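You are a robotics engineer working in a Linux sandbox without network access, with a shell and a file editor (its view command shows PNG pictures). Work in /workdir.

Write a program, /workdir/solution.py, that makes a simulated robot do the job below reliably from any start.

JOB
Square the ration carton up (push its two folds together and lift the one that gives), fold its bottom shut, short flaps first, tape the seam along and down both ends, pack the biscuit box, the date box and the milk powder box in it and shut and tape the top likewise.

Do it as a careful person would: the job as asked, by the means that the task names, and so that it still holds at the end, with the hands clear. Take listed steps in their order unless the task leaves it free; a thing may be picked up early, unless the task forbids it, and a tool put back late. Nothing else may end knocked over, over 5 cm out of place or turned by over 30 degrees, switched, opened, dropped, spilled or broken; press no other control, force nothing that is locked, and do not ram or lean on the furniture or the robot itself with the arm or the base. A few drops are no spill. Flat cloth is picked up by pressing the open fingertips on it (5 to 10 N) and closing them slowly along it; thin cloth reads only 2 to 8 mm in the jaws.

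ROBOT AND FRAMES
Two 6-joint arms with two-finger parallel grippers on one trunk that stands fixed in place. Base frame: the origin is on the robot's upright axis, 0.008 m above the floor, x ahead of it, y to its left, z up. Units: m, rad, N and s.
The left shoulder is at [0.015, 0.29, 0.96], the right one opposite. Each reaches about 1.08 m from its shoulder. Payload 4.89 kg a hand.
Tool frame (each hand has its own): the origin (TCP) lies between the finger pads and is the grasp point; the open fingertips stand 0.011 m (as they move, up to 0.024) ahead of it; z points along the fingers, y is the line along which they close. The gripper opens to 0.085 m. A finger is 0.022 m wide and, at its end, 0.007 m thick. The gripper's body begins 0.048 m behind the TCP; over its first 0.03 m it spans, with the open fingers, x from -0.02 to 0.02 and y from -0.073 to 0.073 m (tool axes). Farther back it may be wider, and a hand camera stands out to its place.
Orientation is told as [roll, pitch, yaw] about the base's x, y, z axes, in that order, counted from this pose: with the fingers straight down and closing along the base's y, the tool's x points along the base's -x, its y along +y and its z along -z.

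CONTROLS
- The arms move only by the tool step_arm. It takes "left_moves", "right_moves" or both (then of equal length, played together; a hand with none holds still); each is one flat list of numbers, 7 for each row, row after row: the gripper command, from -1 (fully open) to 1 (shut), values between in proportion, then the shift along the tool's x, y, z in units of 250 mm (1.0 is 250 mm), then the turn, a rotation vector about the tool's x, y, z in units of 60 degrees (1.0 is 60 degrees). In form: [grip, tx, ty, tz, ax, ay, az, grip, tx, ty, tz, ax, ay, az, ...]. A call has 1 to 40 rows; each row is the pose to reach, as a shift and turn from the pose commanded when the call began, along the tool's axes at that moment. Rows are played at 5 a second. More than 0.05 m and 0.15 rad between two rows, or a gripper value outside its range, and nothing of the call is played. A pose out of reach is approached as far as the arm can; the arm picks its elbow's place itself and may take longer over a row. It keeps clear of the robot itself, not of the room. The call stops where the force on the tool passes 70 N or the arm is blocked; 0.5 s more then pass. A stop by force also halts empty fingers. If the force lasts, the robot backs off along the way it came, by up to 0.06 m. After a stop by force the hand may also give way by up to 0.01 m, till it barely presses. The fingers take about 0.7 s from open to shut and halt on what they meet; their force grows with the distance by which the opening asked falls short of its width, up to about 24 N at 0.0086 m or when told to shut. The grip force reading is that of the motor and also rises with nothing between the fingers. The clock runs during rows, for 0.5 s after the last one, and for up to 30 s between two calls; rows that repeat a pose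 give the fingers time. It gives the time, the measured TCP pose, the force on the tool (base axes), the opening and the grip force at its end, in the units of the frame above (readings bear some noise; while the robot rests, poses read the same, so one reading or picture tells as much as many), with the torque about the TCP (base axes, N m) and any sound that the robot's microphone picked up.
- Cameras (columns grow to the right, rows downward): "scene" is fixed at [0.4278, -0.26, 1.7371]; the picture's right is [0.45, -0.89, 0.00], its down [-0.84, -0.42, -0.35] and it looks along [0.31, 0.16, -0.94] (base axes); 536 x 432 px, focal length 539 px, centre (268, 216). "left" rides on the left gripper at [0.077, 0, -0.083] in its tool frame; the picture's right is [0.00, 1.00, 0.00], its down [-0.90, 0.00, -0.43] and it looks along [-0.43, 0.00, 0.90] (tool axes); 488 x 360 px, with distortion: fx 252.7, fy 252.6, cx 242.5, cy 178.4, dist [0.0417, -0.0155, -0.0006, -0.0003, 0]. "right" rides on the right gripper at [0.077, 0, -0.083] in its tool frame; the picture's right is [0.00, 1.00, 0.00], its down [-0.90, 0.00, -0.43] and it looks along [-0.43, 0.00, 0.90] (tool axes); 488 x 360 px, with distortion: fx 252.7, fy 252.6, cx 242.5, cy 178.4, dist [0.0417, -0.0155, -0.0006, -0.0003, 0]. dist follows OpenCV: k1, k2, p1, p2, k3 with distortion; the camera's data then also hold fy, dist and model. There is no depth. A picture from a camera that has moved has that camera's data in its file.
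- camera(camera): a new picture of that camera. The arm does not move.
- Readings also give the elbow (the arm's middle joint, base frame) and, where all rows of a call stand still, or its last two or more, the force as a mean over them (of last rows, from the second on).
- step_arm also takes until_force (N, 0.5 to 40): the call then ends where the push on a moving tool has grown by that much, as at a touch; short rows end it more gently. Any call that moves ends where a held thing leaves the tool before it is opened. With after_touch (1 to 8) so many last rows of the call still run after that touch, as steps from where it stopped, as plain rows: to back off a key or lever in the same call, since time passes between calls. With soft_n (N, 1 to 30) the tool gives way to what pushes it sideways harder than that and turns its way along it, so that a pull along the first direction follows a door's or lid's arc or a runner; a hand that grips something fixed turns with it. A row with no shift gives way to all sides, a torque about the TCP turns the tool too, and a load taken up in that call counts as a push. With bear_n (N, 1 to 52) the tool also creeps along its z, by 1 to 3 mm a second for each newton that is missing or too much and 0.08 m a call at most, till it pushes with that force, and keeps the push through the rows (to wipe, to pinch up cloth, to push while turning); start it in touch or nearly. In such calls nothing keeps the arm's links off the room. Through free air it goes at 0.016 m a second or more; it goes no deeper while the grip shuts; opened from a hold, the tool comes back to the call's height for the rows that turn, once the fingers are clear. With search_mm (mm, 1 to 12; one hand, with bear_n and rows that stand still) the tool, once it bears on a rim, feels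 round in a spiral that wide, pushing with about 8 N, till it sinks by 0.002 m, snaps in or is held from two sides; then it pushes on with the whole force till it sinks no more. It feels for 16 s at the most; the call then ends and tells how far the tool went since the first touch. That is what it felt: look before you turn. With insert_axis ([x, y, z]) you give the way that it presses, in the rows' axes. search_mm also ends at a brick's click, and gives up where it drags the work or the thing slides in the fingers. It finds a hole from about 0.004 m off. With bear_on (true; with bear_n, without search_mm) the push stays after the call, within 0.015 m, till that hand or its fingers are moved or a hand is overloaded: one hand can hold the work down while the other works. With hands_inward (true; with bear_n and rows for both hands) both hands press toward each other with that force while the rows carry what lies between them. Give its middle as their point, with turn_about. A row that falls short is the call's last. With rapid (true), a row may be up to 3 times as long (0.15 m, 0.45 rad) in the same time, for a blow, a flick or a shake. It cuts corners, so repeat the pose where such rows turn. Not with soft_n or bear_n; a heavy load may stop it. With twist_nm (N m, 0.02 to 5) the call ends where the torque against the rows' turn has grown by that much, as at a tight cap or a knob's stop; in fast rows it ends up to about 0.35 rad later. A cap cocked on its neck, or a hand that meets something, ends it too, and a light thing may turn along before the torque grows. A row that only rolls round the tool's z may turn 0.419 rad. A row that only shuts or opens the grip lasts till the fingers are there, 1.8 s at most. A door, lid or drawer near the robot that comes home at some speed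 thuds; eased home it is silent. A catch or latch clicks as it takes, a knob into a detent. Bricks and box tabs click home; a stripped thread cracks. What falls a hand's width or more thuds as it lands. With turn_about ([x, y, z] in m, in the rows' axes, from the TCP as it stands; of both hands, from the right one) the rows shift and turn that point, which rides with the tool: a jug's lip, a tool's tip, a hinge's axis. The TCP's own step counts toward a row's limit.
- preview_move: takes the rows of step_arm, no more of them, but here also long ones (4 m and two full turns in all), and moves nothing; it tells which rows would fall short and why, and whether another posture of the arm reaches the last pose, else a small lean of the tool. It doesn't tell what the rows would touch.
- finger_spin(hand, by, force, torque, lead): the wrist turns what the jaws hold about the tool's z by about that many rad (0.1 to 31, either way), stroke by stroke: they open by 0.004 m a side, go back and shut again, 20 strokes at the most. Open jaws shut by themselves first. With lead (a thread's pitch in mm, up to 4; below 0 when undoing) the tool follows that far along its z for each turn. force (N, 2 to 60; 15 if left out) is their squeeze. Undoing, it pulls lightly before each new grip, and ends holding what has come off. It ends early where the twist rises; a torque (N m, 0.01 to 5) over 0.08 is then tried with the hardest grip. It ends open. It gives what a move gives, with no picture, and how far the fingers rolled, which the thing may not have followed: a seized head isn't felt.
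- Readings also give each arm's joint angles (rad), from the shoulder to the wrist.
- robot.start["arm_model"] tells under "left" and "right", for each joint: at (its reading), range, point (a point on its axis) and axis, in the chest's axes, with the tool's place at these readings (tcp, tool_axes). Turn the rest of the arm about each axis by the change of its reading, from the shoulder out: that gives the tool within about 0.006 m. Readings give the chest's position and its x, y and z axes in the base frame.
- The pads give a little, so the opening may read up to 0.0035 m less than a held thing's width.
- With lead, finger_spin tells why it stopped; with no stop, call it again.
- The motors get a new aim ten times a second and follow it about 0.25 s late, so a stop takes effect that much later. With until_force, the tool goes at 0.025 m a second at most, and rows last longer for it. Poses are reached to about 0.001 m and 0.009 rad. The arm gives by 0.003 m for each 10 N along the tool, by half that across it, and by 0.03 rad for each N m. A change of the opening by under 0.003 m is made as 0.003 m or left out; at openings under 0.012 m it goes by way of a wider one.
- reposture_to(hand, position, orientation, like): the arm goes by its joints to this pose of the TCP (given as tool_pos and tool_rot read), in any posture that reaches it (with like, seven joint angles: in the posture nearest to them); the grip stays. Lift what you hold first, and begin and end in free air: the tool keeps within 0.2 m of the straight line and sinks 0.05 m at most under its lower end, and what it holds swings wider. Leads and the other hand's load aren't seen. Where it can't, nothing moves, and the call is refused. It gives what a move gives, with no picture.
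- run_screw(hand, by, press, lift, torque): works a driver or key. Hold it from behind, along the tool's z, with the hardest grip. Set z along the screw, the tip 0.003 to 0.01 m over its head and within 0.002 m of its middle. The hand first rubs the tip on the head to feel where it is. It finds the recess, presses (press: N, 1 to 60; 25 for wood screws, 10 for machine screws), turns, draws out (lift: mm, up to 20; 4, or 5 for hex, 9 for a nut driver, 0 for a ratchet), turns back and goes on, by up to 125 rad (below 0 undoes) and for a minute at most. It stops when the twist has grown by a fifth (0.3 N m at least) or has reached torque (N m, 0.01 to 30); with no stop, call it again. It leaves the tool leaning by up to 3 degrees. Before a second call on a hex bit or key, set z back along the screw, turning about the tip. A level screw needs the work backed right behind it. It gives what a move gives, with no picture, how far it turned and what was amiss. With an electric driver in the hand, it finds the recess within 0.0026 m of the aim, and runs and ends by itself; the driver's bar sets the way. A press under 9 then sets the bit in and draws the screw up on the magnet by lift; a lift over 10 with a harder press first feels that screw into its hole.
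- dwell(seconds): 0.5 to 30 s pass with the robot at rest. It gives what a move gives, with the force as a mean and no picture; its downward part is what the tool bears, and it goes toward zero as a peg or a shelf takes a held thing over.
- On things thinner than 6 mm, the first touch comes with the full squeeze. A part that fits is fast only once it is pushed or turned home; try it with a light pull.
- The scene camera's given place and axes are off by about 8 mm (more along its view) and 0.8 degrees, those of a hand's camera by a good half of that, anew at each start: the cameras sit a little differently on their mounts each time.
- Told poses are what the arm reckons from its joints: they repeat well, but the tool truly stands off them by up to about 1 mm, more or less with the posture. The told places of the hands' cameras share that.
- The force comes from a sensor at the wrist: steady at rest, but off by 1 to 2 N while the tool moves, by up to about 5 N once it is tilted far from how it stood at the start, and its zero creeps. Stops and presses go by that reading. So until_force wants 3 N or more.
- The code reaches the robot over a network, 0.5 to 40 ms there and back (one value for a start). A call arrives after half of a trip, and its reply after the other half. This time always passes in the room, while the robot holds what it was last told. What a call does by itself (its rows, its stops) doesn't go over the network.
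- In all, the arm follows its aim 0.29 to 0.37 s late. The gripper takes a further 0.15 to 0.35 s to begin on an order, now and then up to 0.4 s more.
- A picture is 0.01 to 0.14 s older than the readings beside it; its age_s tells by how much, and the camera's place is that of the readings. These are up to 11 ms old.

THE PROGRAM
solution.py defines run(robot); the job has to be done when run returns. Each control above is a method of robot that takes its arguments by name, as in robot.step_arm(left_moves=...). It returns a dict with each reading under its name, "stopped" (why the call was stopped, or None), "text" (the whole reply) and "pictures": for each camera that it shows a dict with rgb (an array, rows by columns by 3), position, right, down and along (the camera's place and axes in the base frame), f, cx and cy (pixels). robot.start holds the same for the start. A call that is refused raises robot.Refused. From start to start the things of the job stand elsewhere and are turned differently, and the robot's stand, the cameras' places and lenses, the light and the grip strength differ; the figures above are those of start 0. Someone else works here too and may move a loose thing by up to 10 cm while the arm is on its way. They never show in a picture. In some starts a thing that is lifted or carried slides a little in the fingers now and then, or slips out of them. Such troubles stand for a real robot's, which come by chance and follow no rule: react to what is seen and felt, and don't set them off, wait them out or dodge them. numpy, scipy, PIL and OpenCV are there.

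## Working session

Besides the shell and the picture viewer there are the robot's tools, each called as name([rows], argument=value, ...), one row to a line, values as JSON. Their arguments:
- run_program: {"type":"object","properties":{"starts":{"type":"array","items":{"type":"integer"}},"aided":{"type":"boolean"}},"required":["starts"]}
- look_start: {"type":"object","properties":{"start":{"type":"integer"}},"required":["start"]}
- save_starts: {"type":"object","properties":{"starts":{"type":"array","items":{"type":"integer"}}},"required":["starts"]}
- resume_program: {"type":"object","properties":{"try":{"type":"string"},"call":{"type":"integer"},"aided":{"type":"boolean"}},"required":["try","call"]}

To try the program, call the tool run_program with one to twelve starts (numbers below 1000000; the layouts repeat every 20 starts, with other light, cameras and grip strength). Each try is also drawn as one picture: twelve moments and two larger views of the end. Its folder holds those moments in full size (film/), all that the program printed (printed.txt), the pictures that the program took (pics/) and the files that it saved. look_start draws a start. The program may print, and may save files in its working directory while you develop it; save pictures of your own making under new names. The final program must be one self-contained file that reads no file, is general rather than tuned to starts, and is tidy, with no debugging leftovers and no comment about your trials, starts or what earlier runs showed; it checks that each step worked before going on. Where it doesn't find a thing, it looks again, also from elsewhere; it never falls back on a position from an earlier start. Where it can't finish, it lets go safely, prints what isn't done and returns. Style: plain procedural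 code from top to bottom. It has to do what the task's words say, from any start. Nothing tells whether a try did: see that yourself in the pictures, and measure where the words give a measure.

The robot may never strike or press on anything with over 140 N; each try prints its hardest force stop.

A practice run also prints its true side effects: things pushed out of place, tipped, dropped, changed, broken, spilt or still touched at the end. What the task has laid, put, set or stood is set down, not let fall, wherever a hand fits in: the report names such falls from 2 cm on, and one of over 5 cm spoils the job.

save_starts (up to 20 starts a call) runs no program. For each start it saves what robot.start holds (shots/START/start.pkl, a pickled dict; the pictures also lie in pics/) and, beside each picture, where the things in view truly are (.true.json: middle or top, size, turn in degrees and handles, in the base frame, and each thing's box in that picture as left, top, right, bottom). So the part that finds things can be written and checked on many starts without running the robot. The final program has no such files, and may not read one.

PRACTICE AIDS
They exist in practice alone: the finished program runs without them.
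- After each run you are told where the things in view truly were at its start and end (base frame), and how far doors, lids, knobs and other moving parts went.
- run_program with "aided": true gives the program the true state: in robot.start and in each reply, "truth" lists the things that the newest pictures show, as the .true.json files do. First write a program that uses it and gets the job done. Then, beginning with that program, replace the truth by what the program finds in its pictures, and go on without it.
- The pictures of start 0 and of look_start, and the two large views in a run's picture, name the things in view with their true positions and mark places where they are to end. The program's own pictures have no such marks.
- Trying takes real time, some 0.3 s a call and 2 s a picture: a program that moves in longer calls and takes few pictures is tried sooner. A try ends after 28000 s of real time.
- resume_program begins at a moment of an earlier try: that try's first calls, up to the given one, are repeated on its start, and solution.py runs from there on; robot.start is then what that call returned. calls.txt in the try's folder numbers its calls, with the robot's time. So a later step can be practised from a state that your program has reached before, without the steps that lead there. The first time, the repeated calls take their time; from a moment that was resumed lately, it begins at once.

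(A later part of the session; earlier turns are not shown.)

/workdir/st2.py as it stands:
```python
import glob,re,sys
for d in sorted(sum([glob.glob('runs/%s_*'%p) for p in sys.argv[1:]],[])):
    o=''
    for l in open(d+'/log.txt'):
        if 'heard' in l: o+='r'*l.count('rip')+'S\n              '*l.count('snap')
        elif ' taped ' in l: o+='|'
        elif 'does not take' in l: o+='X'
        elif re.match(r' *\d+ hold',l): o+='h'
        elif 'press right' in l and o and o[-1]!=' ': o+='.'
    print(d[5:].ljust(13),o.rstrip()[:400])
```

```bash
cd /workdir; ls; wc -l p1.py p2.py p3.py solution.py; cat lg.sh; python3 st2.py 070
```

```text
__pycache__
dev.py
e.py
e1.py
e10.py
e11.py
e12.py
e13.py
e14.py
e2.py
e3.py
e4.py
e5.py
e6.py
e7.py
e8.py
e9.py
ed.py
fake.py
fk.sh
keep.py
last.sh
lg.sh
lib0.py
log.txt
mc.py
mk.sh
mont.py
off.py
ortho.py
p1.bak
p1.py
p2.bak
p2.py
p3.bak
p3.py
peek.py
pics
probe.py
runs
shots
sl.sh
solution.py
st.py
st2.py
start0
t.py
t1.py
t10.py
t11.py
t12.py
t13.py
t14.py
t15.py
t16.py
t17.py
t18.py
t19.py
t2.py
t20.py
t21.py
t22.py
t23.py
t24.py
t25.py
t3.py
t4.py
t5.py
t6.py
t7.py
t8.py
t9.py
v
vc.py
vp.py
x_b.py
x_drop.py
x_fine.py
x_snap.py
x_sq.py
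   630 p1.py
   236 p2.py
   679 p3.py
  1655 solution.py
  3200 total
#!/bin/bash
# lg.sh N : brief logs of the last N runs
cd /workdir; for d in $(ls -d runs/* | sort | tail -$1); do echo "## $d  $(grep '=== step' $d/log.txt | tail -1)"; grep -E "PRINT|REACH|STOP|table|thud${2:+|$2}" $d/log.txt | grep -v 'left the tool' | cut -c1-260 | head -${3:-8}; done
070_start41   hhr.r..r..|hr..r..r..r..r..r.|hr..r..r..r..r..r.|rh..hr..r.|S
              hhr.r..r..|hr..r..r..r..r..r.|hr..r..r..r..r..r.|hr..hr.r..|S
070_start48   hhr.r.r.r..|hr..r..r..r..r..r.|hr..r..r..r..r..r.|hr..hr.r..|S
              hhr.r..r..|hr..r..r..r..r..r.|hr..r..r..r.r..r..|hr..hr..r.|S
070_start59   hhr.r..r..|hr..r..r..r..r..r.|hr..r..r..r..r..r.|rh..hr.r..|S
              hhr.r..r..|hr..r..r..r.r..r..|hr.r..r..r..r..r..|hr..hr..r.|S
070_start64   hhr.r..r..|hr..r..r..r..r..r.|hr..r..r..r..r..r.|hr..hr.r..|S
              hhhr.r..r..|hr..r..r..r.r..r..|hr.r..r..r..r..r..|hr..hr..r.|S
              h
070_start65   hhr.r..r..|hr..r..r..r..r..r.|hr..r..r..r..r..r.|rh..hr.r..|S
              hhr.r..r..|hr..r..r..r..r..r.|hr..r..r..r..r.r..|hr..hr.r..|S
070_start69   hhr.r..r..|hr..r..r..r..r..r.|hr..r..r..r..r..r.|hr..hr.r..|S
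              hhr.r..r..|hr.r..r..r..r..r..|hr.r..r..r..r..r..|hr..hr.r..|S
070_start73   hhr.r..r..|hr..r..r..r..r..r.|hr..r..r..r..r..r.|hr..hr..r.|S
              hhr.r..r..|hr..r..r..r.r..r..|hr..r.r..r..r..r..|hr..hr..r.|S
070_start75   hhr.r..r..|hr..r..r..r..r..r.|hr..r..r..r..r..r.|hr..hr.r..|S
              hhr.r..r..|hr..r..r..r..r..r.|hr..r..r..r.r..r..|hr..hr..r.|S
070_start77   hhr.r..r..|hr..r..r..r..r..r.|hr..r..r..r..r..r.|rh..hr..r.|S
              hhhr.r..r..|hr.r..r..r..r..r..|hr.r..r..r..r..r..|hr..hr.r..|S
070_start98   hhr.r..r..|hr..r..r..r..r..r.|hr..r..r..r..r..r.|hr..hr..r.|S
              hhr.r..r..|hr..r..r..r..r.r..|hr.r..r..r..r..r..|hr..hr..r.|S
              h
```

```bash
cd /workdir; cat p1.py
```

```text
"""Square the ration carton up, shut and tape its bottom, pack three boxes, shut and tape its top.

A pose is a pair (TCP position, matrix of the tool's axes). A thing on the table is a block:
a dict of its foot's middle 'at', the level direction 'axis' of its length, and its 'size'.
"""
import collections
import contextlib
import itertools
import re

import cv2
import numpy as np
from scipy.optimize import minimize
from scipy.spatial.transform import Rotation

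UP = np.array([0.0, 0.0, 1.0])
SIDE = {'left': -1.0, 'right': 1.0}
JOINT_RANGE = np.array([[-2.967, 2.967], [-1.658, 1.954], [0.2, 2.85], [-1.151, 4.764], [0.2, 2.94], [-3.054, 3.054]])
CAMERA_ON_TOOL = np.array([0.077, 0.0, -0.083])
ROUGH_TABLE_HEIGHT = 0.74
REAR_LIMIT = -0.21  # furniture may stand right behind the robot

# The carton: half lengths between its walls, and its outline in each way that it stands.
HALF_LENGTH, HALF_WIDTH, HALF_BOARD = 0.122, 0.087, 0.002
FLAT = (0.414, 0.272, 0.008)
TUBE = (0.248, 0.268, 0.177)
BOTTOM_OPEN = (0.248, 0.178, 0.271)
BOTTOM_SHUT = (0.248, 0.178, 0.189)
ON_END = (0.186, 0.178, 0.247)
TOP_OPEN = (0.248, 0.178, 0.187)
TOP_SHUT = (0.248, 0.178, 0.106)
BOXES = {'biscuit box': (0.12, 0.05, 0.036), 'date box': (0.09, 0.054, 0.032), 'milk powder box': (0.11, 0.052, 0.04)}
LEAFLET = (0.42, 0.193, 0.265)

# The tape gun's axes: toward its roller, toward its roll, along the roll's axle. Places count from the roller.
GUN_SIZE = (0.307, 0.125, 0.058)
GUN_MIDDLE = np.array([-0.1415, 0.0505, -0.029])
GUN_HUB = np.array([-0.1065, 0.0595, 0.025])
GUN_HANDLE = np.array([-0.232, 0.033, 0.0])
GUN_SPINE = np.array([[0, 0, 0], [-0.28, 0.033, 0], GUN_HUB * [1, 1, 0], GUN_MIDDLE * [1, 1, 0]])
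GUN_UPRIGHT, GUN_LEANING = -5, 55

# How far the fingers slant toward the gun's roller: at best, and at least for taping. In a steeper hold the gun may sag.
BEST_SLANT, LEAST_SLANT = 48, 36
BEST_GRASP = (0, BEST_SLANT, 0)

# The gun rests on its side plate or, after a fall, heeled over by 90 or 180 degrees. For each of these:
# where it is gripped, how wide it is there, and at what heel it is set down again.
GUN_GRIP = {0: np.array([-0.192, 0.033, 0.003]), 90: np.array([-0.118, 0.027, -0.002]), 180: np.array([-0.204, 0.033, 0.0])}
GUN_GRIP_WIDTH = {0: 0.022, 90: 0.052, 180: 0.022}
GUN_RIGHTED_TO = {0: 0, 90: 40, 180: 95}

S = {}
THINGS = {}


# ---------------------------------------------------------------- geometry

def unit(v):
    return np.asarray(v, float) / np.linalg.norm(v)


def level(v):
    return unit([v[0], v[1], 0.0])


def turn(axis, degrees):
    return Rotation.from_rotvec(unit(axis) * np.radians(degrees)).as_matrix()


def heading(degrees):
    return np.array([np.cos(np.radians(degrees)), np.sin(np.radians(degrees)), 0.0])


def leftward(v):
    return np.array([-v[1], v[0], 0.0])


def angle_from(a, b):
    return np.degrees(np.arctan2(leftward(a) @ b, a @ b))


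def lean(toward, degrees):
    """Straight down, leant toward a level direction."""
    return -UP * np.cos(np.radians(degrees)) + level(toward) * np.sin(np.radians(degrees))


def frame(z, y):
    z = unit(z)
    y = unit(y - z * (y @ z))
    return np.column_stack([np.cross(y, z), y, z])


def placed(point, axes, local):
    """The pose that puts this point of the tool at a point of the room."""
    return point - axes @ np.array(local, float), axes


def shifted(pose, by):
    return pose[0] + by, pose[1]


def resting(point, axes, normal, opening=0.0):
    """The pose with the fingertips just touching a plane, their middle over the point."""
    n = np.abs(axes.T @ normal)
    return placed(point + normal * (0.011 * n[0] + (opening / 2 + 0.007) * n[1]), axes, [0, 0, 0.024])


def block(at, axis, size):
    return {'at': np.array([at[0], at[1], S['table']]), 'axis': axis, 'size': size}


def block_axes(thing):
    return np.column_stack([thing['axis'], leftward(thing['axis']), UP])


def footprint(thing):
    grid = np.array(list(itertools.product(np.linspace(-0.5, 0.5, 9), np.linspace(-0.5, 0.5, 7), [0])))
    return thing['at'] + (grid * thing['size']) @ block_axes(thing).T


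def distance(points, thing):
    """How far points lie outside a block; below zero inside it. The leaflet's face leans back from its foot."""
    local = (points - thing['at']) @ block_axes(thing)
    length, width, height = thing['size']
    beyond = np.stack([abs(local[..., 0]) - length / 2, abs(local[..., 1]) - width / 2, local[..., 2] - height], -1)
    outside = np.linalg.norm(np.maximum(beyond, 0), axis=-1) + np.minimum(beyond.max(-1), 0)
    if thing['size'] == LEAFLET:
        return np.maximum(outside, 0.5 * local[..., 2] - 0.866 * (local[..., 1] + width / 2))
    return outside


def obstacles(*left_out):
    return [thing for name, thing in THINGS.items() if name not in (*left_out, *S['load'].values())]


def gun_hold(slant, slide=0.0, heel=0):
    """The tool's pose in the axes of the gun that it holds."""
    return GUN_GRIP[heel] + [slide, 0, 0], turn(heading(0), heel) @ frame(lean(heading(0), slant), heading(-90))


def on_held_gun(points, pose, hold):
    """Where points of the gun are in the room."""
    return pose[0] + (points - hold[0]) @ hold[1] @ pose[1].T


# ---------------------------------------------------------------- the arms' reach and bulk

def other(hand):
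    return 'left' if hand == 'right' else 'right'


def shoulder(hand):
    return np.array([0.06, -0.42 * SIDE[hand], 0.96])


def joints(hand, pose):
    """The joint angles for a pose in the arm's usual posture, or None."""
    side, z = SIDE[hand], pose[1][:, 2]
    wrist = pose[0] - 0.242 * z - shoulder(hand)
    radius = np.hypot(wrist[0], wrist[1])
    if radius < 0.16:
        return None
    swing = np.arctan2(wrist[1], wrist[0]) - side * np.arcsin(0.134 / radius)
    ahead = heading(np.degrees(swing))
    link = unit(np.cross(z, leftward(ahead)))
    out, up = (wrist - 0.1 * link) @ ahead, wrist[2] - 0.1 * link[2]
    cosine = (out ** 2 + up ** 2 - 0.425 ** 2 - 0.392 ** 2) / (2 * 0.425 * 0.392)
    if abs(cosine) > 1:
        return None
    elbow = np.arccos(cosine)
    lift = np.arctan2(out, up) - np.arctan2(0.392 * np.sin(elbow), 0.425 + 0.392 * cosine)
    bend = (lift + elbow + np.arctan2(link[2], link @ ahead) + 1.33) % (2 * np.pi) - 1.33
    tilt = np.arccos(np.clip(side * z @ leftward(ahead), -1, 1))
    roll = side * np.arctan2(np.cross(-link, pose[1][:, 0]) @ z, -link @ pose[1][:, 0])
    return np.array([side * swing, lift, elbow, bend, tilt, roll])


def balls(a, b, radius, count):
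    return np.column_stack([np.linspace(a, b, count), np.full(count, radius)])


def arm_balls(hand, pose, load=None):
    """The arm, and the fingers or their load if named, as rows of x, y, z, radius; None out of reach."""
    q = joints(hand, pose)
    if q is None:
        return None
    p, (x, y, z) = pose[0], pose[1].T
    ahead = heading(np.degrees(SIDE[hand] * q[0]))
    aside = SIDE[hand] * leftward(ahead)
    elbow = shoulder(hand) + 0.425 * (np.sin(q[1]) * ahead + np.cos(q[1]) * UP)
    forearm = elbow + 0.392 * (np.sin(q[1] + q[2]) * ahead + np.cos(q[1] + q[2]) * UP)
    camera = p + pose[1] @ CAMERA_ON_TOOL
    parts = [balls(shoulder(hand) + 0.138 * aside, elbow + 0.138 * aside, 0.055, 8), balls(elbow, forearm, 0.042, 9),
             balls(forearm - 0.013 * aside, forearm + 0.134 * aside, 0.046, 4),
             balls(p - 0.262 * z, p - 0.11 * z, 0.046, 5),
             balls(p - 0.055 * z - 0.05 * y, p - 0.055 * z + 0.05 * y, 0.022, 4), balls(camera, camera, 0.02, 1)]
    if load:
        parts.append(balls(p + 0.005 * z - 0.04 * y, p + 0.005 * z + 0.04 * y, 0.015, 4))
    if load in BOXES:
        parts.append(balls(p - 0.04 * x, p + 0.04 * x, 0.035, 3))
    if load == 'tape gun':
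        places = on_held_gun(GUN_SPINE, pose, S['hold'])
        parts += [balls(places[0], places[1], 0.028, 8), balls(places[2], places[2], 0.062, 1)]
    return np.vstack(parts)


def arms_apart(a, b):
    """The gap between two arms. The robot keeps a wider berth around their upper links."""
    gaps = np.linalg.norm(a[:, None, :3] - b[None, :, :3], axis=2) - a[:, None, 3] - b[None, :, 3]
    return min(gaps.min() + 0.01, gaps[:8].min() - 0.025, gaps[:, :8].min() - 0.025)


def room(hand, pose, load=None, others=(), other_arm=None):
    """The arm's least distance from its joints' limits, itself, the table, the robot's stand and mast and the others."""
    arm = arm_balls(hand, pose, load)
    if arm is None:
        return -1.0
    points, q = arm[:, :3], joints(hand, pose)
    gaps = [points[:, 2] - S['table'], points[:, 0] - REAR_LIMIT, np.maximum(points[:, 0] - 0.18, points[:, 2] - 0.82),
            np.hypot(points[:, 0] + 0.13, points[:, 1]) - 0.08, *(distance(points, thing) for thing in others)]
    from_pillar = np.linalg.norm(np.maximum(points[16] - shoulder(hand), [-1, -1, 0])) - 0.157
    least = min((np.min(gaps, axis=0) - arm[:, 3]).min(), from_pillar, arms_apart(arm[:8], arm[21:31]) - 0.017,
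                0.1 * q[2] ** 2, 0.3 * min(*(q - JOINT_RANGE[:, 0]), *(JOINT_RANGE[:, 1] - q)))
    return least if other_arm is None else min(least, arms_apart(arm, other_arm))


# ---------------------------------------------------------------- moving

def require(condition, trouble):
    if not condition:
        raise RuntimeError(trouble)


def measured(hand):
    reply = S['reply']
    axes = Rotation.from_euler('xyz', reply[hand + '_tool_rot']).as_matrix() @ np.diag([-1.0, 1.0, -1.0])
    return np.array(reply[hand + '_tool_pos']), axes


def tare(*hands):
    for hand in hands:
        S['zero'][hand] = np.array(S['reply'][hand + '_wrist_force'])


def push(ways):
    """How hard the hands push along their ways, over their last reading in free air."""
    return np.mean([(S['zero'][hand] - S['reply'][hand + '_wrist_force']) @ way for hand, way in ways.items()])


def rows(hand, poses):
    start, axes = S[hand]
    numbers = []
    for position, orientation in poses:
        numbers += [1 - 2 * S['opening'][hand] / 0.085, *(axes.T @ (position - start) / 0.25),
                    *(Rotation.from_matrix(axes.T @ orientation).as_rotvec() / np.radians(60))]
    return [float(number) for number in numbers]


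def play(paths, until_force=None):
    """Move each hand through its list of poses. Tells whether a touch ended the move."""
    options = {'until_force': until_force} if until_force else {}
    done = 0
    while done < len(next(iter(paths.values()))):
        part = {hand: poses[done:done + 40] for hand, poses in paths.items()}
        reply = S['reply'] = S['robot'].step_arm(**{hand + '_moves': rows(hand, part[hand]) for hand in part}, **options)
        S['heard'].update(re.findall(r'\w+', ' '.join(re.findall(r'heard: (.*)', reply['text']))))
        stop = reply['stopped']
        for hand in SIDE:
            if stop or hand + ' hand out of reach' in reply['text']:
                S[hand] = measured(hand)
            elif hand in part:
                S[hand] = part[hand][-1]
        if not stop:
            require(all(np.linalg.norm(S[h][0] - part[h][-1][0]) < 0.01 for h in part), 'a pose was out of reach')
            done += 40
        elif 'left the tool' in stop:
            done += max(int(re.search(r'row (\d+)', stop).group(1)) - 2, 0)
        else:
            require(until_force and 'limit' not in stop and 'blocked' not in stop, stop)
            return True
        for hand, load in S['load'].items():
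            if load and not holding(hand):
                S['load'][hand] = None
                raise RuntimeError('the %s slipped out of the fingers' % load)
    return False


def holding(hand):
    width, force = S['reply'][hand + '_grip_width'], S['reply'][hand + '_gripper_force']
    return force > 2 if S['opening'][hand] > 0 else width > 0.0015


def move(goals, step=0.04, until_force=None):
    """Move each hand straight to its pose, by at most this step a row."""
    turns = {hand: Rotation.from_matrix(S[hand][1].T @ goal[1]).as_rotvec() for hand, goal in goals.items()}
    count = 1 + int(max(max(np.linalg.norm(goals[h][0] - S[h][0]) / step, np.linalg.norm(turns[h]) / 0.13) for h in goals))
    return play({h: [(S[h][0] + (goals[h][0] - S[h][0]) * t, S[h][1] @ Rotation.from_rotvec(turns[h] * t).as_matrix())
                     for t in np.arange(1, count + 1) / count] for h in goals}, until_force)


def nudge(shifts, step=0.04, until_force=None):
    return move({hand: shifted(S[hand], by) for hand, by in shifts.items()}, step, until_force)


def approach(goals):
    require(not move(goals, 0.005, 7), 'the fingers met something on their way')


def grip(openings):
    S['opening'].update(openings)
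    play({hand: [S[hand]] for hand in openings})


def touch_down(hand, depth, force=4):
    return nudge({hand: -depth * UP}, 0.002, force)


def press(ways, force, reach=0.025):
    """Creep the hands along their ways till they push with this force."""
    gone = 0.0
    for _ in range(25):
        missing = force - push(ways)
        if abs(missing) < 0.7 + 0.06 * force:
            return
        step = np.clip(missing * 0.00035, -0.005, 0.005)
        gone += step
        require(abs(gone) < reach, 'a hand did not find the surface that it was to press on')
        nudge({hand: way * step for hand, way in ways.items()}, 0.002)
    raise RuntimeError('what a hand presses on keeps giving way')


def leg(hand, start, goal):
    """Poses on a straight line, with the last joint rolling evenly within its range."""
    ends = joints(hand, start), joints(hand, goal)
    if ends[0] is None or ends[1] is None:
        return None
    pivot = np.cross(start[1][:, 2], goal[1][:, 2]) + 1e-9
    tilt = np.arctan2(np.linalg.norm(pivot), start[1][:, 2] @ goal[1][:, 2])
    spin = tilt + abs(ends[1][5] - ends[0][5]) + abs(ends[1][0] - ends[0][0])
    count = 1 + int(max(np.linalg.norm(goal[0] - start[0]) / 0.035, spin / 0.11))
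    poses = [start]
    for t in np.arange(1, count + 1) / count:
        position, axes = start[0] + (goal[0] - start[0]) * t, turn(pivot, np.degrees(tilt) * t) @ start[1]
        q = joints(hand, (position, axes))
        if q is None:
            return None
        axes = axes @ turn(UP, np.degrees(SIDE[hand] * (ends[0][5] + (ends[1][5] - ends[0][5]) * t - q[5])))
        if Rotation.from_matrix(poses[-1][1].T @ axes).magnitude() > 0.148:
            return None
        poses.append((position, axes))
    return poses[1:]


def home(hand):
    return np.array([0.42, -0.05 - 0.5 * SIDE[hand], 1.2]), frame(-UP, heading(90))


def surroundings(hand):
    idle = other(hand)
    return S['load'][hand] or 'fingers', obstacles(), arm_balls(idle, S[idle], S['load'][idle] or 'fingers')


def route(hand, goal):
    """Poses through free air to the goal, by the first of some ways that keeps clear of everything; or None."""
    start, around = S[hand], surroundings(hand)
    ends = room(hand, start, *around), room(hand, goal, *around)
    ways = [[]]
    for back, height in itertools.product((0, 0.06, -0.08), S['table'] + np.array([0.16, 0.26, 0.36, 0.46, 0.56])):
        a, b = (shifted(pose, max(height - pose[0][2], 0.01) * UP + back * level(shoulder(hand) - pose[0])) for pose in (start, goal))
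        ways += [[a], [b], [a, b]]
    detours = home(hand), shifted(home(hand), [0.15, 0.25 * SIDE[hand], 0])
    ways += [way[:1] + [detour] + way[1:] for detour in detours for way in ways]
    ways += [[shifted(start, 0.07 * heading(angle))] + way for way in ways[:16] for angle in range(0, 360, 45)]
    best, least_lack = None, np.inf
    for way in ways:
        legs = [leg(hand, a, b) for a, b in zip([start] + way, way + [goal])]
        if all(legs):
            path = sum(legs, [])
            rooms, ramp = np.array([room(hand, pose, *around) for pose in path]), 0.002 * np.arange(len(path))
            lack = (np.minimum(np.minimum(ends[0] + ramp, ends[1] + ramp[::-1]), 0.03) - rooms).max()
            if lack < least_lack and rooms.min() > min(*ends, 0.004) - 0.008:
                best, least_lack = path + [goal], lack
            if least_lack < 0.005:
                break
    return best


def go(hand, goal):
    path = route(hand, goal)
    require(path, 'no clear way for the %s hand' % hand)
    play({hand: path})
    if np.linalg.norm(measured(hand)[0] - goal[0]) > 0.0015:
        S[hand] = measured(hand)[0], goal[1]
        move({hand: goal})


def go_home(*hands):
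    for hand in hands:
        if np.linalg.norm(S[hand][0] - home(hand)[0]) > 0.01:
            go(hand, home(hand))


# ---------------------------------------------------------------- seeing

def picture(camera):
    """A new picture, with its brightness and its tint (log red over green, green over blue) freed of the cast."""
    pic = dict(S['robot'].camera(camera=camera)['pictures'][camera])
    pic['position'] = pic['position'] + (measured(camera)[1] if camera in SIDE else np.eye(3)) @ S['mount'][camera]
    logs = np.log(cv2.GaussianBlur(pic['rgb'].astype(np.float32), (0, 0), 0.8) + 8)
    tint = logs[..., :2] - logs[..., 1:]
    if camera not in S['cast']:
        lit = tint[(pic['rgb'].max(2) > 50) & (pic['rgb'].max(2) < 245)]
        S['cast'][camera] = np.zeros(2)
        for spread in (0.25, 0.12, 0.08):
            S['cast'][camera] = np.median(lit[np.linalg.norm(lit - S['cast'][camera], axis=1) < spread], axis=0)
    pic['tint'], pic['light'] = tint - S['cast'][camera], logs[..., 0].copy()
    return pic


def project(pic, points):
    d = points - pic['position']
    depth = np.maximum(d @ pic['along'], 1e-3)
    x, y = d @ pic['right'] / depth, d @ pic['down'] / depth
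    if 'dist' in pic:
        k1, k2, p1, p2, k3 = pic['dist']
        r2 = np.minimum(x * x + y * y, 2.5)
        radial = 1 + r2 * (k1 + r2 * (k2 + r2 * k3))
        x, y = x * radial + 2 * p1 * x * y + p2 * (r2 + 2 * x * x), y * radial + p1 * (r2 + 2 * y * y) + 2 * p2 * x * y
    return pic['f'] * x + pic['cx'], pic.get('fy', pic['f']) * y + pic['cy']


def sample(pic, image, points, outside=0.0):
    """The image's values where a two-way array of points shows in the picture."""
    u, v = (np.clip(w, -9, 9999).astype(np.float32) for w in project(pic, points))
    return cv2.remap(image.astype(np.float32), u, v, cv2.INTER_LINEAR, borderValue=outside)


def plane(middle, axis, half, cell):
    """A level grid of points; its columns run along the axis."""
    marks = np.arange(-int(half / cell), int(half / cell) + 1) * cell
    return middle + marks[None, :, None] * axis + marks[:, None, None] * leftward(axis)


def colour(pic, name):
    """Where the picture has a thing's colour, from 0 to 1. A box's white label counts as the box."""
    a, b = pic['tint'][..., 0], pic['tint'][..., 1]
    if name == 'carton':
        return np.clip((a + b - 0.16) / 0.2, 0, 1) * ((b < 2.8 * a) & (b > 0.6 * a))
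    if name == 'tape gun':
        return (a > 0.25) & (b < 0.45 * a)
    mask = {'biscuit box': (b > 0.42) & (b > 3 * abs(a)), 'date box': (a < -0.15) & (b > 0.1),
            'milk powder box': (a < -0.12) & (b < -0.2) & (b < 0.45 * a - 0.1)}[name].astype(np.uint8)
    mask = cv2.morphologyEx(mask, cv2.MORPH_CLOSE, np.ones((5, 5), np.uint8))
    for contour in cv2.findContours(mask, cv2.RETR_EXTERNAL, cv2.CHAIN_APPROX_SIMPLE)[0]:
        cv2.fillConvexPoly(mask, cv2.convexHull(contour), 1)
    return mask


def ring_contrast(cover, length, width, ring):
    """At each cell, the cover just inside a rectangle about it less the cover just outside. Sizes are in cells."""
    shapes = [(2 * round(length / 2) + 1 + 2 * more, 2 * round(width / 2) + 1 + 2 * more) for more in (-ring, 0, ring)]
    sums = [cv2.boxFilter(cover, -1, shape, normalize=False, borderType=cv2.BORDER_CONSTANT) for shape in shapes]
    areas = np.prod(shapes, axis=1)
    return (sums[1] - sums[0]) / (areas[1] - areas[0]) - (sums[2] - sums[1]) / (areas[2] - areas[1])


def fit_outline(pic, mask, guess, reach, spread, heights):
    """The block near the guess whose outline at these heights fits the mask best, with a 'fit' from 0 to 1."""
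    length, width, _ = guess['size']
    coarse = min(width / 10, 0.008)
    best = guess
    for ring, within, angles, slacks in ((2, reach, np.arange(-spread, spread + 1, 5), [0]),
                                         (10, 2 * coarse, np.arange(-4, 4.1, 0.5) if spread else [0], range(-6, 7, 2))):
        around, best, cell = best, {'fit': -np.inf}, 2 * coarse / ring
        for angle in angles:
            axis = turn(UP, angle) @ around['axis']
            points = plane(block(around['at'], axis, None)['at'], axis, within + length / 2 + 4 * coarse, cell)
            cover = np.min([sample(pic, mask, points + height * UP, 0.5) for height in heights], axis=0)
            cover = cv2.GaussianBlur(cover, (0, 0), 0.2 * ring)
            beyond = np.linalg.norm((points - around['at'])[..., :2], axis=-1) > within
            for slack in slacks:
                fit = ring_contrast(cover, length / cell + slack, width / cell + slack, ring) - beyond
                peak = np.unravel_index(fit.argmax(), fit.shape)
                if fit[peak] > best['fit']:
                    best = dict(block(points[peak], axis, guess['size']), fit=fit[peak])
    return best


def silhouette(pic, foot, rise):
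    """Where the picture would show a body with this foot and these rising edges, from 0 to 1."""
    corners = np.column_stack(project(pic, np.vstack([footprint(foot), footprint(foot) + rise])))
    hull = cv2.convexHull((16 * np.clip(corners, -2000, 2000)).astype(np.int32))
    return cv2.fillConvexPoly(np.zeros(pic['light'].shape, np.uint8), hull, 255, cv2.LINE_AA, 4) / 255


def see_walls(pics, guess):
    """The carton on its side, from its silhouettes: the wall that it lies on, and the angle of the two that rise."""
    masks = [colour(pic, 'carton') - 0.4 for pic in pics]

    def floor(x, y, angle):
        return block(guess['at'] + [x, y, 0], turn(UP, angle) @ guess['axis'], TUBE)

    def misfit(numbers):
        tube = floor(*numbers[:3])
        rise = -0.175 * lean(tube['axis'], numbers[3] - 90)
        return -sum((silhouette(pic, tube, rise) * mask).sum() for pic, mask in zip(pics, masks))

    starts = [np.array([0, 0, 0, wall]) + np.eye(5, 4) * [0.03, 0.03, 6, 10] for wall in range(15, 170, 30)]
    fits = [minimize(misfit, start[-1], method='Nelder-Mead', options={'initial_simplex': start, 'xatol': 0.05, 'fatol': 2})
            for start in starts]
    best = min(fits, key=lambda fit: fit.fun)
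    require(best.fun < -0.08 * masks[0].size, 'the carton cannot be made out')
    return floor(*best.x[:3]), best.x[3]


def see_gun(pic, near, reach):
    """The gun, from the red hub of its roll and its red handle."""
    mask, height = colour(pic, 'tape gun'), GUN_HUB[2] - GUN_MIDDLE[2]
    hub = fit_outline(pic, mask, block(near, heading(0), (0.068, 0.068, height)), reach, 0, [height])
    angles = np.arange(0, 360, 0.5)
    grid = GUN_HANDLE - GUN_HUB + list(itertools.product(np.linspace(-0.04, 0.05, 10), np.linspace(-0.014, 0.014, 9), [0]))
    cover = sample(pic, mask, np.array([hub['at'] + height * UP + grid @ turn(UP, a).T for a in angles])).mean(1)
    weights = np.maximum(cover - 0.5 * cover.max(), 1e-9) * (np.cos(np.radians(angles - angles[cover.argmax()])) > 0.9)
    gun = block(hub['at'], unit(weights @ [heading(a) for a in angles]), GUN_SIZE)
    gun['at'] += block_axes(gun) @ ((GUN_MIDDLE - GUN_HUB) * [1, 1, 0])
    return dict(gun, heel=0, fit=min(hub['fit'] + 0.1, cover.max()))


def see_fallen_gun(pic, near, reach):
    """The gun on edge or upside down, from its red handle and from where its brown roll shows."""
    handle = fit_outline(pic, colour(pic, 'tape gun'), block(near, heading(0), (0.112, 0.027, 0.04)), reach, 90, [0.035])
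    arc = np.array([heading(angle) for angle in range(-150, -29, 10)])
    on_edge = 90, 0.086, 0, 0.13, 0.053 * arc @ turn(heading(0), 90) + [0.035, 0, 0.053]
    upside_down = 180, 0.097, -0.0175, 0.065, 0.046 * arc + [0.035, -0.009, 0.05]
    guns = []
    for axis, (heel, ahead, aside, height, roll) in itertools.product((handle['axis'], -handle['axis']), (on_edge, upside_down)):
        gun = block(handle['at'] + ahead * axis + aside * leftward(axis), axis, (*GUN_SIZE[:2], height))
        cover = sample(pic, colour(pic, 'carton'), gun['at'] + roll[None] @ block_axes(gun).T).mean()
        guns.append(dict(gun, heel=heel, fit=(handle['fit'] + 0.2) * cover))
    return max(guns, key=lambda gun: gun['fit'])


def see_hold(pic):
    """The fingers' slant on the gun and how far they have slid along it, from the rim of its red hub; or None."""
    mask = cv2.GaussianBlur(colour(pic, 'tape gun').astype(np.float32), (0, 0), 2)
    circle = np.array([heading(angle) for angle in range(0, 360, 6)])
    rings = np.array([GUN_HUB + [0, aside / 1000, 0] + radius * circle for aside in range(-8, 9) for radius in (0.0337, 0.0367)])
    pose = measured('right')

    def fit(hold):
        covers = sample(pic, mask, on_held_gun(rings, pose, gun_hold(*hold)), 0.5).mean(1)
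        return max(covers[::2] - covers[1::2])

    best = max(itertools.product(range(10, 100), np.arange(-30, 31, 2) / 1000), key=fit)
    return best if fit(best) > 0.2 else None


def see_leaflet(pic, guess):
    """The leaflet, from its two rows of four brown drawings on blank paper."""
    columns, lines = np.array([-0.153, -0.051, 0.051, 0.153]), np.array([0.22, 0.635])
    drawings = [*itertools.product([*(columns - 0.028), *(columns + 0.028)], lines),
                *itertools.product(columns, [*(lines - 0.075), *(lines + 0.075)])]
    paper = [*itertools.product(columns, [0.04, 0.42, 0.85]), *itertools.product([-0.25, -0.21, -0.102, 0, 0.102, 0.21, 0.25], lines)]
    carton = silhouette(pic, THINGS['carton'], THINGS['carton']['size'][2] * UP)
    mask = cv2.GaussianBlur(np.clip(pic['tint'].min(2) / 0.15, 0, 1) * (1 - carton), (0, 0), 2)
    feet = plane(guess['at'] - LEAFLET[1] / 2 * leftward(guess['axis']), guess['axis'], 0.25, 0.005)
    best = {'fit': -np.inf}
    for angle in np.arange(-40, 41, 1.5):
        axis = turn(UP, angle) @ guess['axis']
        slope = 0.15 * leftward(axis) + LEAFLET[2] * UP
        brown, blank = (np.mean([sample(pic, mask, feet + x * axis + v * slope) for x, v in spots], axis=0)
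                        for spots in (drawings, paper))
        fit = 1.3 * (brown - blank)
        if fit.max() > best['fit']:
            foot = feet[np.unravel_index(fit.argmax(), fit.shape)]
            best = dict(block(foot + LEAFLET[1] / 2 * leftward(axis), axis, LEAFLET), fit=fit.max())
    return best


def see(pic, name, guess, reach):
    """The thing as this picture shows it within reach of the guess, or None."""
    height = guess['size'][2]
    if name == 'tape gun':
        found = see_gun(pic, guess['at'], reach + 0.04)
        if found['fit'] < 0.5:
            found = max(found, see_fallen_gun(pic, guess['at'], reach + 0.1), key=lambda gun: gun['fit'])
    elif name == 'leaflet':
        found = see_leaflet(pic, guess)
    elif name == 'carton':
        found = fit_outline(pic, colour(pic, name), guess, reach, 60 if guess['size'] == FLAT else 40, [height])
    else:
        found = fit_outline(pic, colour(pic, name), dict(guess, size=BOXES[name]), reach, 90, [0, BOXES[name][2]])
    on_table = 'table top' not in S or distance(found['at'], S['table top']) < 0.05
    return found if found['fit'] > 0.35 and on_table else None


def edge_lengths(pic, points):
    """For each row of a grid on the table, over how many cells a straight edge runs along it and is in view."""
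    light = sample(pic, pic['light'], points)
    shown = cv2.erode(sample(pic, np.ones_like(pic['light']), points), np.ones((5, 5))) > 0.99
    across, along = (cv2.blur(cv2.Sobel(light, -1, *order), (9, 1)) / 8 for order in ((0, 1), (1, 0)))
    sharp = abs(across) > 1.6 * cv2.blur(abs(across), (1, 11)) + 0.004
    edge = cv2.dilate((sharp & (abs(across) > 3 * abs(along))).astype(np.uint8), np.ones((2, 1)))
    return (edge * shown).sum(1), shown.sum(1)


def see_table(pics):
    """The table's top as a block: out from the things on it to the first long edge, or as far as it is in view."""
    cell, half = 0.004, 0.9
    leaflet = THINGS['leaflet']
    middle = (THINGS['carton']['at'] + leaflet['at']) / 2
    places = np.array([thing['at'] for thing in THINGS.values()]) - middle

    def edge(out, width):
        first = (places @ out).max() + 0.02
        marks = np.arange(first, half, cell)
        points = middle + marks[:, None, None] * out + np.arange(-width, width, cell)[None, :, None] * leftward(out)
        lengths = np.array([edge_lengths(pic, points) for pic in pics])
        share = (lengths[:, 0] / np.maximum(lengths[:, 1], 0.3 / cell)).max(0)
        ends = (share > max(0.55, 0.8 * share.max())) | (lengths[:, 1].max(0) < 0.15 / cell) | (marks == marks[-1])
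        return share.max(), marks[ends.argmax()]

    turns = [turn(UP, angle) @ leaflet['axis'] for angle in np.arange(-16, 16.1, 0.4)]
    right = max(turns, key=lambda axis: edge(-leftward(axis), 0.45)[0] + edge(leftward(axis), 0.6)[0])
    back = leftward(right)
    to_right, to_left, to_back, to_front = (edge(*way)[1] for way in ((right, 0.25), (-right, 0.25), (back, 0.6), (-back, 0.45)))
    to_back = min(to_back, (footprint(leaflet) @ back).max() - middle @ back)
    centre = middle + right * (to_right - to_left) / 2 + back * (to_back - to_front) / 2
    return block(centre, right, (to_right + to_left, to_back + to_front, 1.0))
```

```bash
cd /workdir; cat p2.py
```

```text
# ---------------------------------------------------------------- the poses of the job

def viewpoint(hand, thing, axes=None):
    """The hand's camera straight over the thing, or as near to that as the arm reaches, its rows along one of the axes."""
    length, width, height = thing['size']
    eye = thing['at'] + (height + 0.2 + 0.58 * max(width, 0.65 * length)) * UP
    for back in np.arange(0, 0.3, 0.02):
        poses = [placed(eye + back * level(shoulder(hand) - eye), frame(lean(leftward(y), 17), y), CAMERA_ON_TOOL)
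                 for y in axes or (thing['axis'], -thing['axis'])]
        poses = [pose for pose in poses if room(hand, pose, *surroundings(hand)) > 0.015]
        if poses:
            return min(poses, key=lambda pose: abs(joints(hand, pose)[5]))
    raise RuntimeError('the %s hand cannot get its camera over the place' % hand)


def flat_pose(hand, flat, out, height, tilt=0):
    """The fingertips' inner edges this far out from the flat carton's middle."""
    outward = SIDE[hand] * flat['axis']
    return placed(flat['at'] + out * outward + height * UP, frame(lean(-outward, tilt), -leftward(outward)), [-0.011, 0, 0.022])


def fold_pose(hand, flat, angle, push=0.0):
    """The left fingers at the fold that stays; the right ones at the fold that rises, then on the wall under it."""
    if hand == 'left':
        return flat_pose(hand, flat, FLAT[0] / 2 - push, 0.0015, np.interp(angle, [35, 70], [0, 20]))
    out = np.interp(angle, [90, 100], [0.17, 0.15]) * np.cos(np.radians(angle))
    height = np.interp(angle, [50, 90], [0.17, 0.155]) * np.sin(np.radians(angle)) - np.interp(angle, [90, 135], [0.006, 0])
    return flat_pose(hand, flat, FLAT[0] / 2 - 0.17 + out - push, height)


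def pin_pose(flat, out, height):
    """The left fingers in the carton's near mouth, over the flap that lies on the table."""
    inward = leftward(flat['axis'])
    point = flat['at'] - 0.035 * flat['axis'] - out * inward + height * UP
    return placed(point, frame(lean(inward, np.interp(out, [0.12, 0.16], [45, 25])), -flat['axis']), [0.011, 0, 0.022])


def roll_pose(hand, middle, across, half, angle):
    """The fingertips on a wall, half a span from the carton's middle, turned about the line between the hands."""
    outward = SIDE[hand] * across
    axes = turn(across, angle) @ frame(lean(-outward, 40), -leftward(outward))
    return placed(middle + half * outward, axes, [-0.011, 0, 0.019])


def rim(carton):
    """The middle between the creases of the upper short flaps."""
    return carton['at'] + (0.184 if carton['size'] in (BOTTOM_OPEN, BOTTOM_SHUT) else 0.101) * UP


def carry_pose(hand, carton, lift):
    """The fingers around an upright short flap. A standing carton's axis points to the left hand's end."""
    return rim(carton) - SIDE[hand] * HALF_LENGTH * carton['axis'] + (0.068 + lift) * UP, frame(-UP, carton['axis'])


def flap_point(hinge, out, angle, radius, gap):
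    """A point over the outer face of a flap that is folded in by this angle, and that face's normal."""
    folding = turn(leftward(out), -angle)
    return hinge + folding @ (radius * UP + (HALF_BOARD + gap) * out), folding @ out


def flap_pose(carton, flap, angle, gap=0.0):
    """The fingers on one of the four flaps, or pinching the near corner of the right one."""
    near, right = carton['axis'], leftward(carton['axis'])
    short, long = rim(carton), rim(carton) + 2 * HALF_BOARD * UP
    if flap == 'near':
        point, normal = flap_point(short + HALF_LENGTH * near, near, angle, np.interp(angle, [0, 90], [0.06, 0.04]), gap)
        return resting(point, frame(lean(-near, np.interp(angle, [0, 70], [15, 45])), -right), normal)
    if flap == 'far':
        radius = np.interp(angle, [40, 90], [0.068, 0.0795])
        point, _ = flap_point(short - HALF_LENGTH * near - 0.011 * right, -near, angle, radius, gap)
        return placed(point, frame(lean(right, 10), near), [-0.011, -0.0425, 0.011])
    if flap == 'right':
        point, normal = flap_point(long + HALF_WIDTH * right - 0.03 * near, right, angle, 0.06, gap)
        return resting(point, frame(lean(-right, 30), near), normal)
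    if flap == 'left':
        radius = np.interp(angle, [40, 90], [0.07, 0.062])
        point, _ = flap_point(long - HALF_WIDTH * right + 0.055 * near, -right, angle, radius, gap)
        return placed(point, frame(lean(-near, 20), -right), [0.011, 0.025, 0.021])
    point, _ = flap_point(long + HALF_WIDTH * right + 0.105 * near, right, angle, 0.075, -HALF_BOARD)
    return placed(point, turn(near, angle) @ frame(lean(-near, 40), -right), [0, 0, gap])


def steady_pose(carton, gap):
    """The left fingers on the shut carton, beside the seam."""
    near, right = carton['axis'], leftward(carton['axis'])
    return resting(rim(carton) + (0.006 + gap) * UP - 0.06 * right + 0.03 * near, frame(lean(right, 40), near), UP)


def gun_pose(roller, axes, hold):
    return roller + axes @ hold[0], axes @ hold[1]


def lying_gun_pose(gun, grasp, gap=0.0, lift=0.0, righted=False):
    """The fingers on the gun as it rests on the table, or as it is righted there; or this gap short of it."""
    tilt, slant, swivel = grasp
    heel = GUN_RIGHTED_TO[gun['heel']] if righted else gun['heel']
    axes = block_axes(gun) @ turn(heading(0), -heel)
    middle = gun['at'] + (abs(axes[2]) @ GUN_SIZE / 2 + 0.025 * np.radians(abs(tilt)) + lift) * UP
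    position, tool = gun_pose(middle - axes @ GUN_SPINE[-1], axes, gun_hold(slant, heel=gun['heel']))
    tool = turn(UP, swivel) @ turn(gun['axis'], tilt) @ tool
    return position + gap * (-tool[:, 2] if heel else UP), tool


def hovering_gun_pose(point, axes):
    """The pose with these axes that holds the gun's middle low over a point of the table."""
    spine = on_held_gun(GUN_SPINE, (np.zeros(3), axes), S['hold'])
    return point - spine[-1] * [1, 1, 0] + (0.085 - spine[:, 2].min()) * UP, axes


def tape_pose(carton, along, height, tilt):
    """The gun's roller this far from the middle of the seam, its handle tilted toward the near end."""
    near = carton['axis']
    forward, axle = lean(-near, tilt), leftward(near)
    axes = np.column_stack([forward, np.cross(axle, forward), axle])
    return gun_pose(rim(carton) + along * near + (0.006 + height) * UP, axes, S['hold'])


def box_pose(box, tilt, lift):
    """The fingers across a box, a little past its middle, so that it hangs centred under the hand's bulk."""
    point = box['at'] + 0.01 * box['axis'] + (box['size'][2] - 0.008 + lift) * UP
    return point, frame(lean(box['axis'], tilt), leftward(box['axis']))


def berth(carton, size, along):
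    """A box lying across the floor of the carton."""
    across = leftward(carton['axis'])
    return {'at': carton['at'] + along * carton['axis'] + 0.008 * across + 0.008 * UP, 'axis': across, 'size': size}


# ---------------------------------------------------------------- choosing places

def grown(thing, by_length, by_width):
    length, width, height = thing['size']
    return dict(thing, size=(length + 2 * by_length, width + 2 * by_width, height))


def clearances(thing, others=(), overhang=0.0):
    """How far a thing stands from the table's edges, the leaflet, the tape gun and each of the others."""
    points = footprint(thing)
    yield overhang - distance(points, S['table top']).max()
    for neighbour in (THINGS['leaflet'], grown(THINGS['tape gun'], 0.02, 0.02), *others):
        yield distance(points, neighbour).min()


def gun_clearances(gun):
    points = footprint(gun)
    return -distance(points, S['table top']).max(), *(distance(points, thing).min() for thing in obstacles())


def exceed(gaps, margin):
    return all(gap > margin for gap in gaps)


def offset(a, b):
    """How far the ends of a carton have to go from one place to the other."""
    return np.linalg.norm(a['at'] - b['at']) + 0.2 * np.linalg.norm(a['axis'] - b['axis'])


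def between(a, b, share):
    axis = turn(UP, share * angle_from(a['axis'], b['axis'])) @ a['axis']
    return block(a['at'] + share * (b['at'] - a['at']), axis, a['size'])


def places_near(thing, step, reach, angles):
    """Places around a thing, the nearest first."""
    marks = np.arange(-reach, reach + step / 2, step)
    axes = [turn(UP, angle) @ thing['axis'] for angle in angles]
    places = [block(thing['at'] + [x, y, 0], axis, thing['size']) for x, y, axis in itertools.product(marks, marks, axes)]
    return sorted(places, key=lambda place: offset(place, thing))


def squaring_poses(flat):
    """The tightest moments from squaring to carrying: the left pose, the right pose and the right hand's load."""
    tube = block(flat['at'] - HALF_WIDTH * flat['axis'], -flat['axis'], BOTTOM_OPEN)
    for angle in (3, 90, 145):
        yield pin_pose(flat, 0.12, 0.02), fold_pose('right', flat, angle), None
    yield pin_pose(flat, 0.14, 0.033), home('right'), None
    yield pin_pose(flat, 0.165, 0.06), home('right'), None
    yield fold_pose('left', flat, 3), fold_pose('right', flat, 3), None
    for height, angle in ((0.089, 40), (0.136, -50), (0.21, -50)):
        yield *(roll_pose(hand, tube['at'] + height * UP, flat['axis'], 0.16, angle) for hand in SIDE), None
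    yield *(carry_pose(hand, tube, 0.07) for hand in SIDE), None


def closing_poses(site):
    """The same for shutting, taping, turning over and packing."""
    for size in (TOP_OPEN, BOTTOM_OPEN):
        carton = dict(site, size=size)
        for height in (-0.053, 0.05):
            yield flap_pose(carton, 'left', 90), tape_pose(carton, -0.149, height, GUN_UPRIGHT), 'tape gun'
        yield flap_pose(carton, 'left', 90), tape_pose(carton, -0.01, 0.012, GUN_UPRIGHT), None
        yield steady_pose(carton, 0), tape_pose(carton, 0.145, -0.05, GUN_LEANING), None
        yield steady_pose(carton, 0), tape_pose(carton, 0.145, 0.012, GUN_UPRIGHT), None
        yield flap_pose(carton, 'near', 0, 0.02), flap_pose(carton, 'far', 0, 0.02), 'fingers'
        yield flap_pose(carton, 'corner', 0, 0.06), flap_pose(carton, 'far', 90), None
        yield flap_pose(carton, 'corner', 62, 0.06), flap_pose(carton, 'right', 62), None
        yield flap_pose(carton, 'left', 30), flap_pose(carton, 'right', 90), None
        yield *(carry_pose(hand, carton, 0.07) for hand in SIDE), None
    for height, angle in ((0.124, 40), (0.054, -50), (0.21, -50)):
        yield *(roll_pose(hand, site['at'] + height * UP, leftward(site['axis']), 0.13, angle) for hand in SIDE), None
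    yield box_pose(berth(site, BOXES['date box'], -0.04), 0, 0), home('right'), None


def site_gaps(site, poses):
    """The gaps that are left around the carton and the arms at a site."""
    fixed = obstacles('carton', *BOXES)
    yield from clearances(site, overhang=0.01)
    for left, right, load in poses(site):
        yield room('left', left, None, fixed)
        yield room('right', right, load, fixed, arm_balls('left', left))
    if site['size'] == FLAT:
        links = arm_balls('left', pin_pose(site, 0.12, 0.004))[:21]
        yield (distance(links[:, :3], dict(site, size=(FLAT[0], *TUBE[1:]))) - links[:, 3]).min()


def low_parts(site, poses):
    """The patches of the table where the hands come lower than a box is high."""
    parts = np.vstack([arm_balls(hand, pose, load if hand == 'right' and load else 'fingers')
                       for *pair, load in poses(site) for hand, pose in zip(SIDE, pair)])
    return [block(part, site['axis'], (2 * part[3] + 0.01, 2 * part[3] + 0.01, 1.0))
            for part in parts if part[2] - part[3] < S['table'] + 0.055]


def find_site(wish, poses):
    """The place nearest to the wish that leaves ample room for these poses, or else the one that leaves most."""
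    best, margin = wish, -0.03
    for step, reach, angles in ((0.02, 0.3, range(-30, 31, 10)), (0.005, 0.03, range(-8, 9, 2))):
        for site in places_near(best, step, reach, angles):
            if exceed(site_gaps(site, poses), margin + 0.001):
                best, margin = site, min(site_gaps(site, poses))
                if margin > 0.022:
                    return best
    require(margin > -0.005, 'there is no room on the table to work on the carton')
    return best
```

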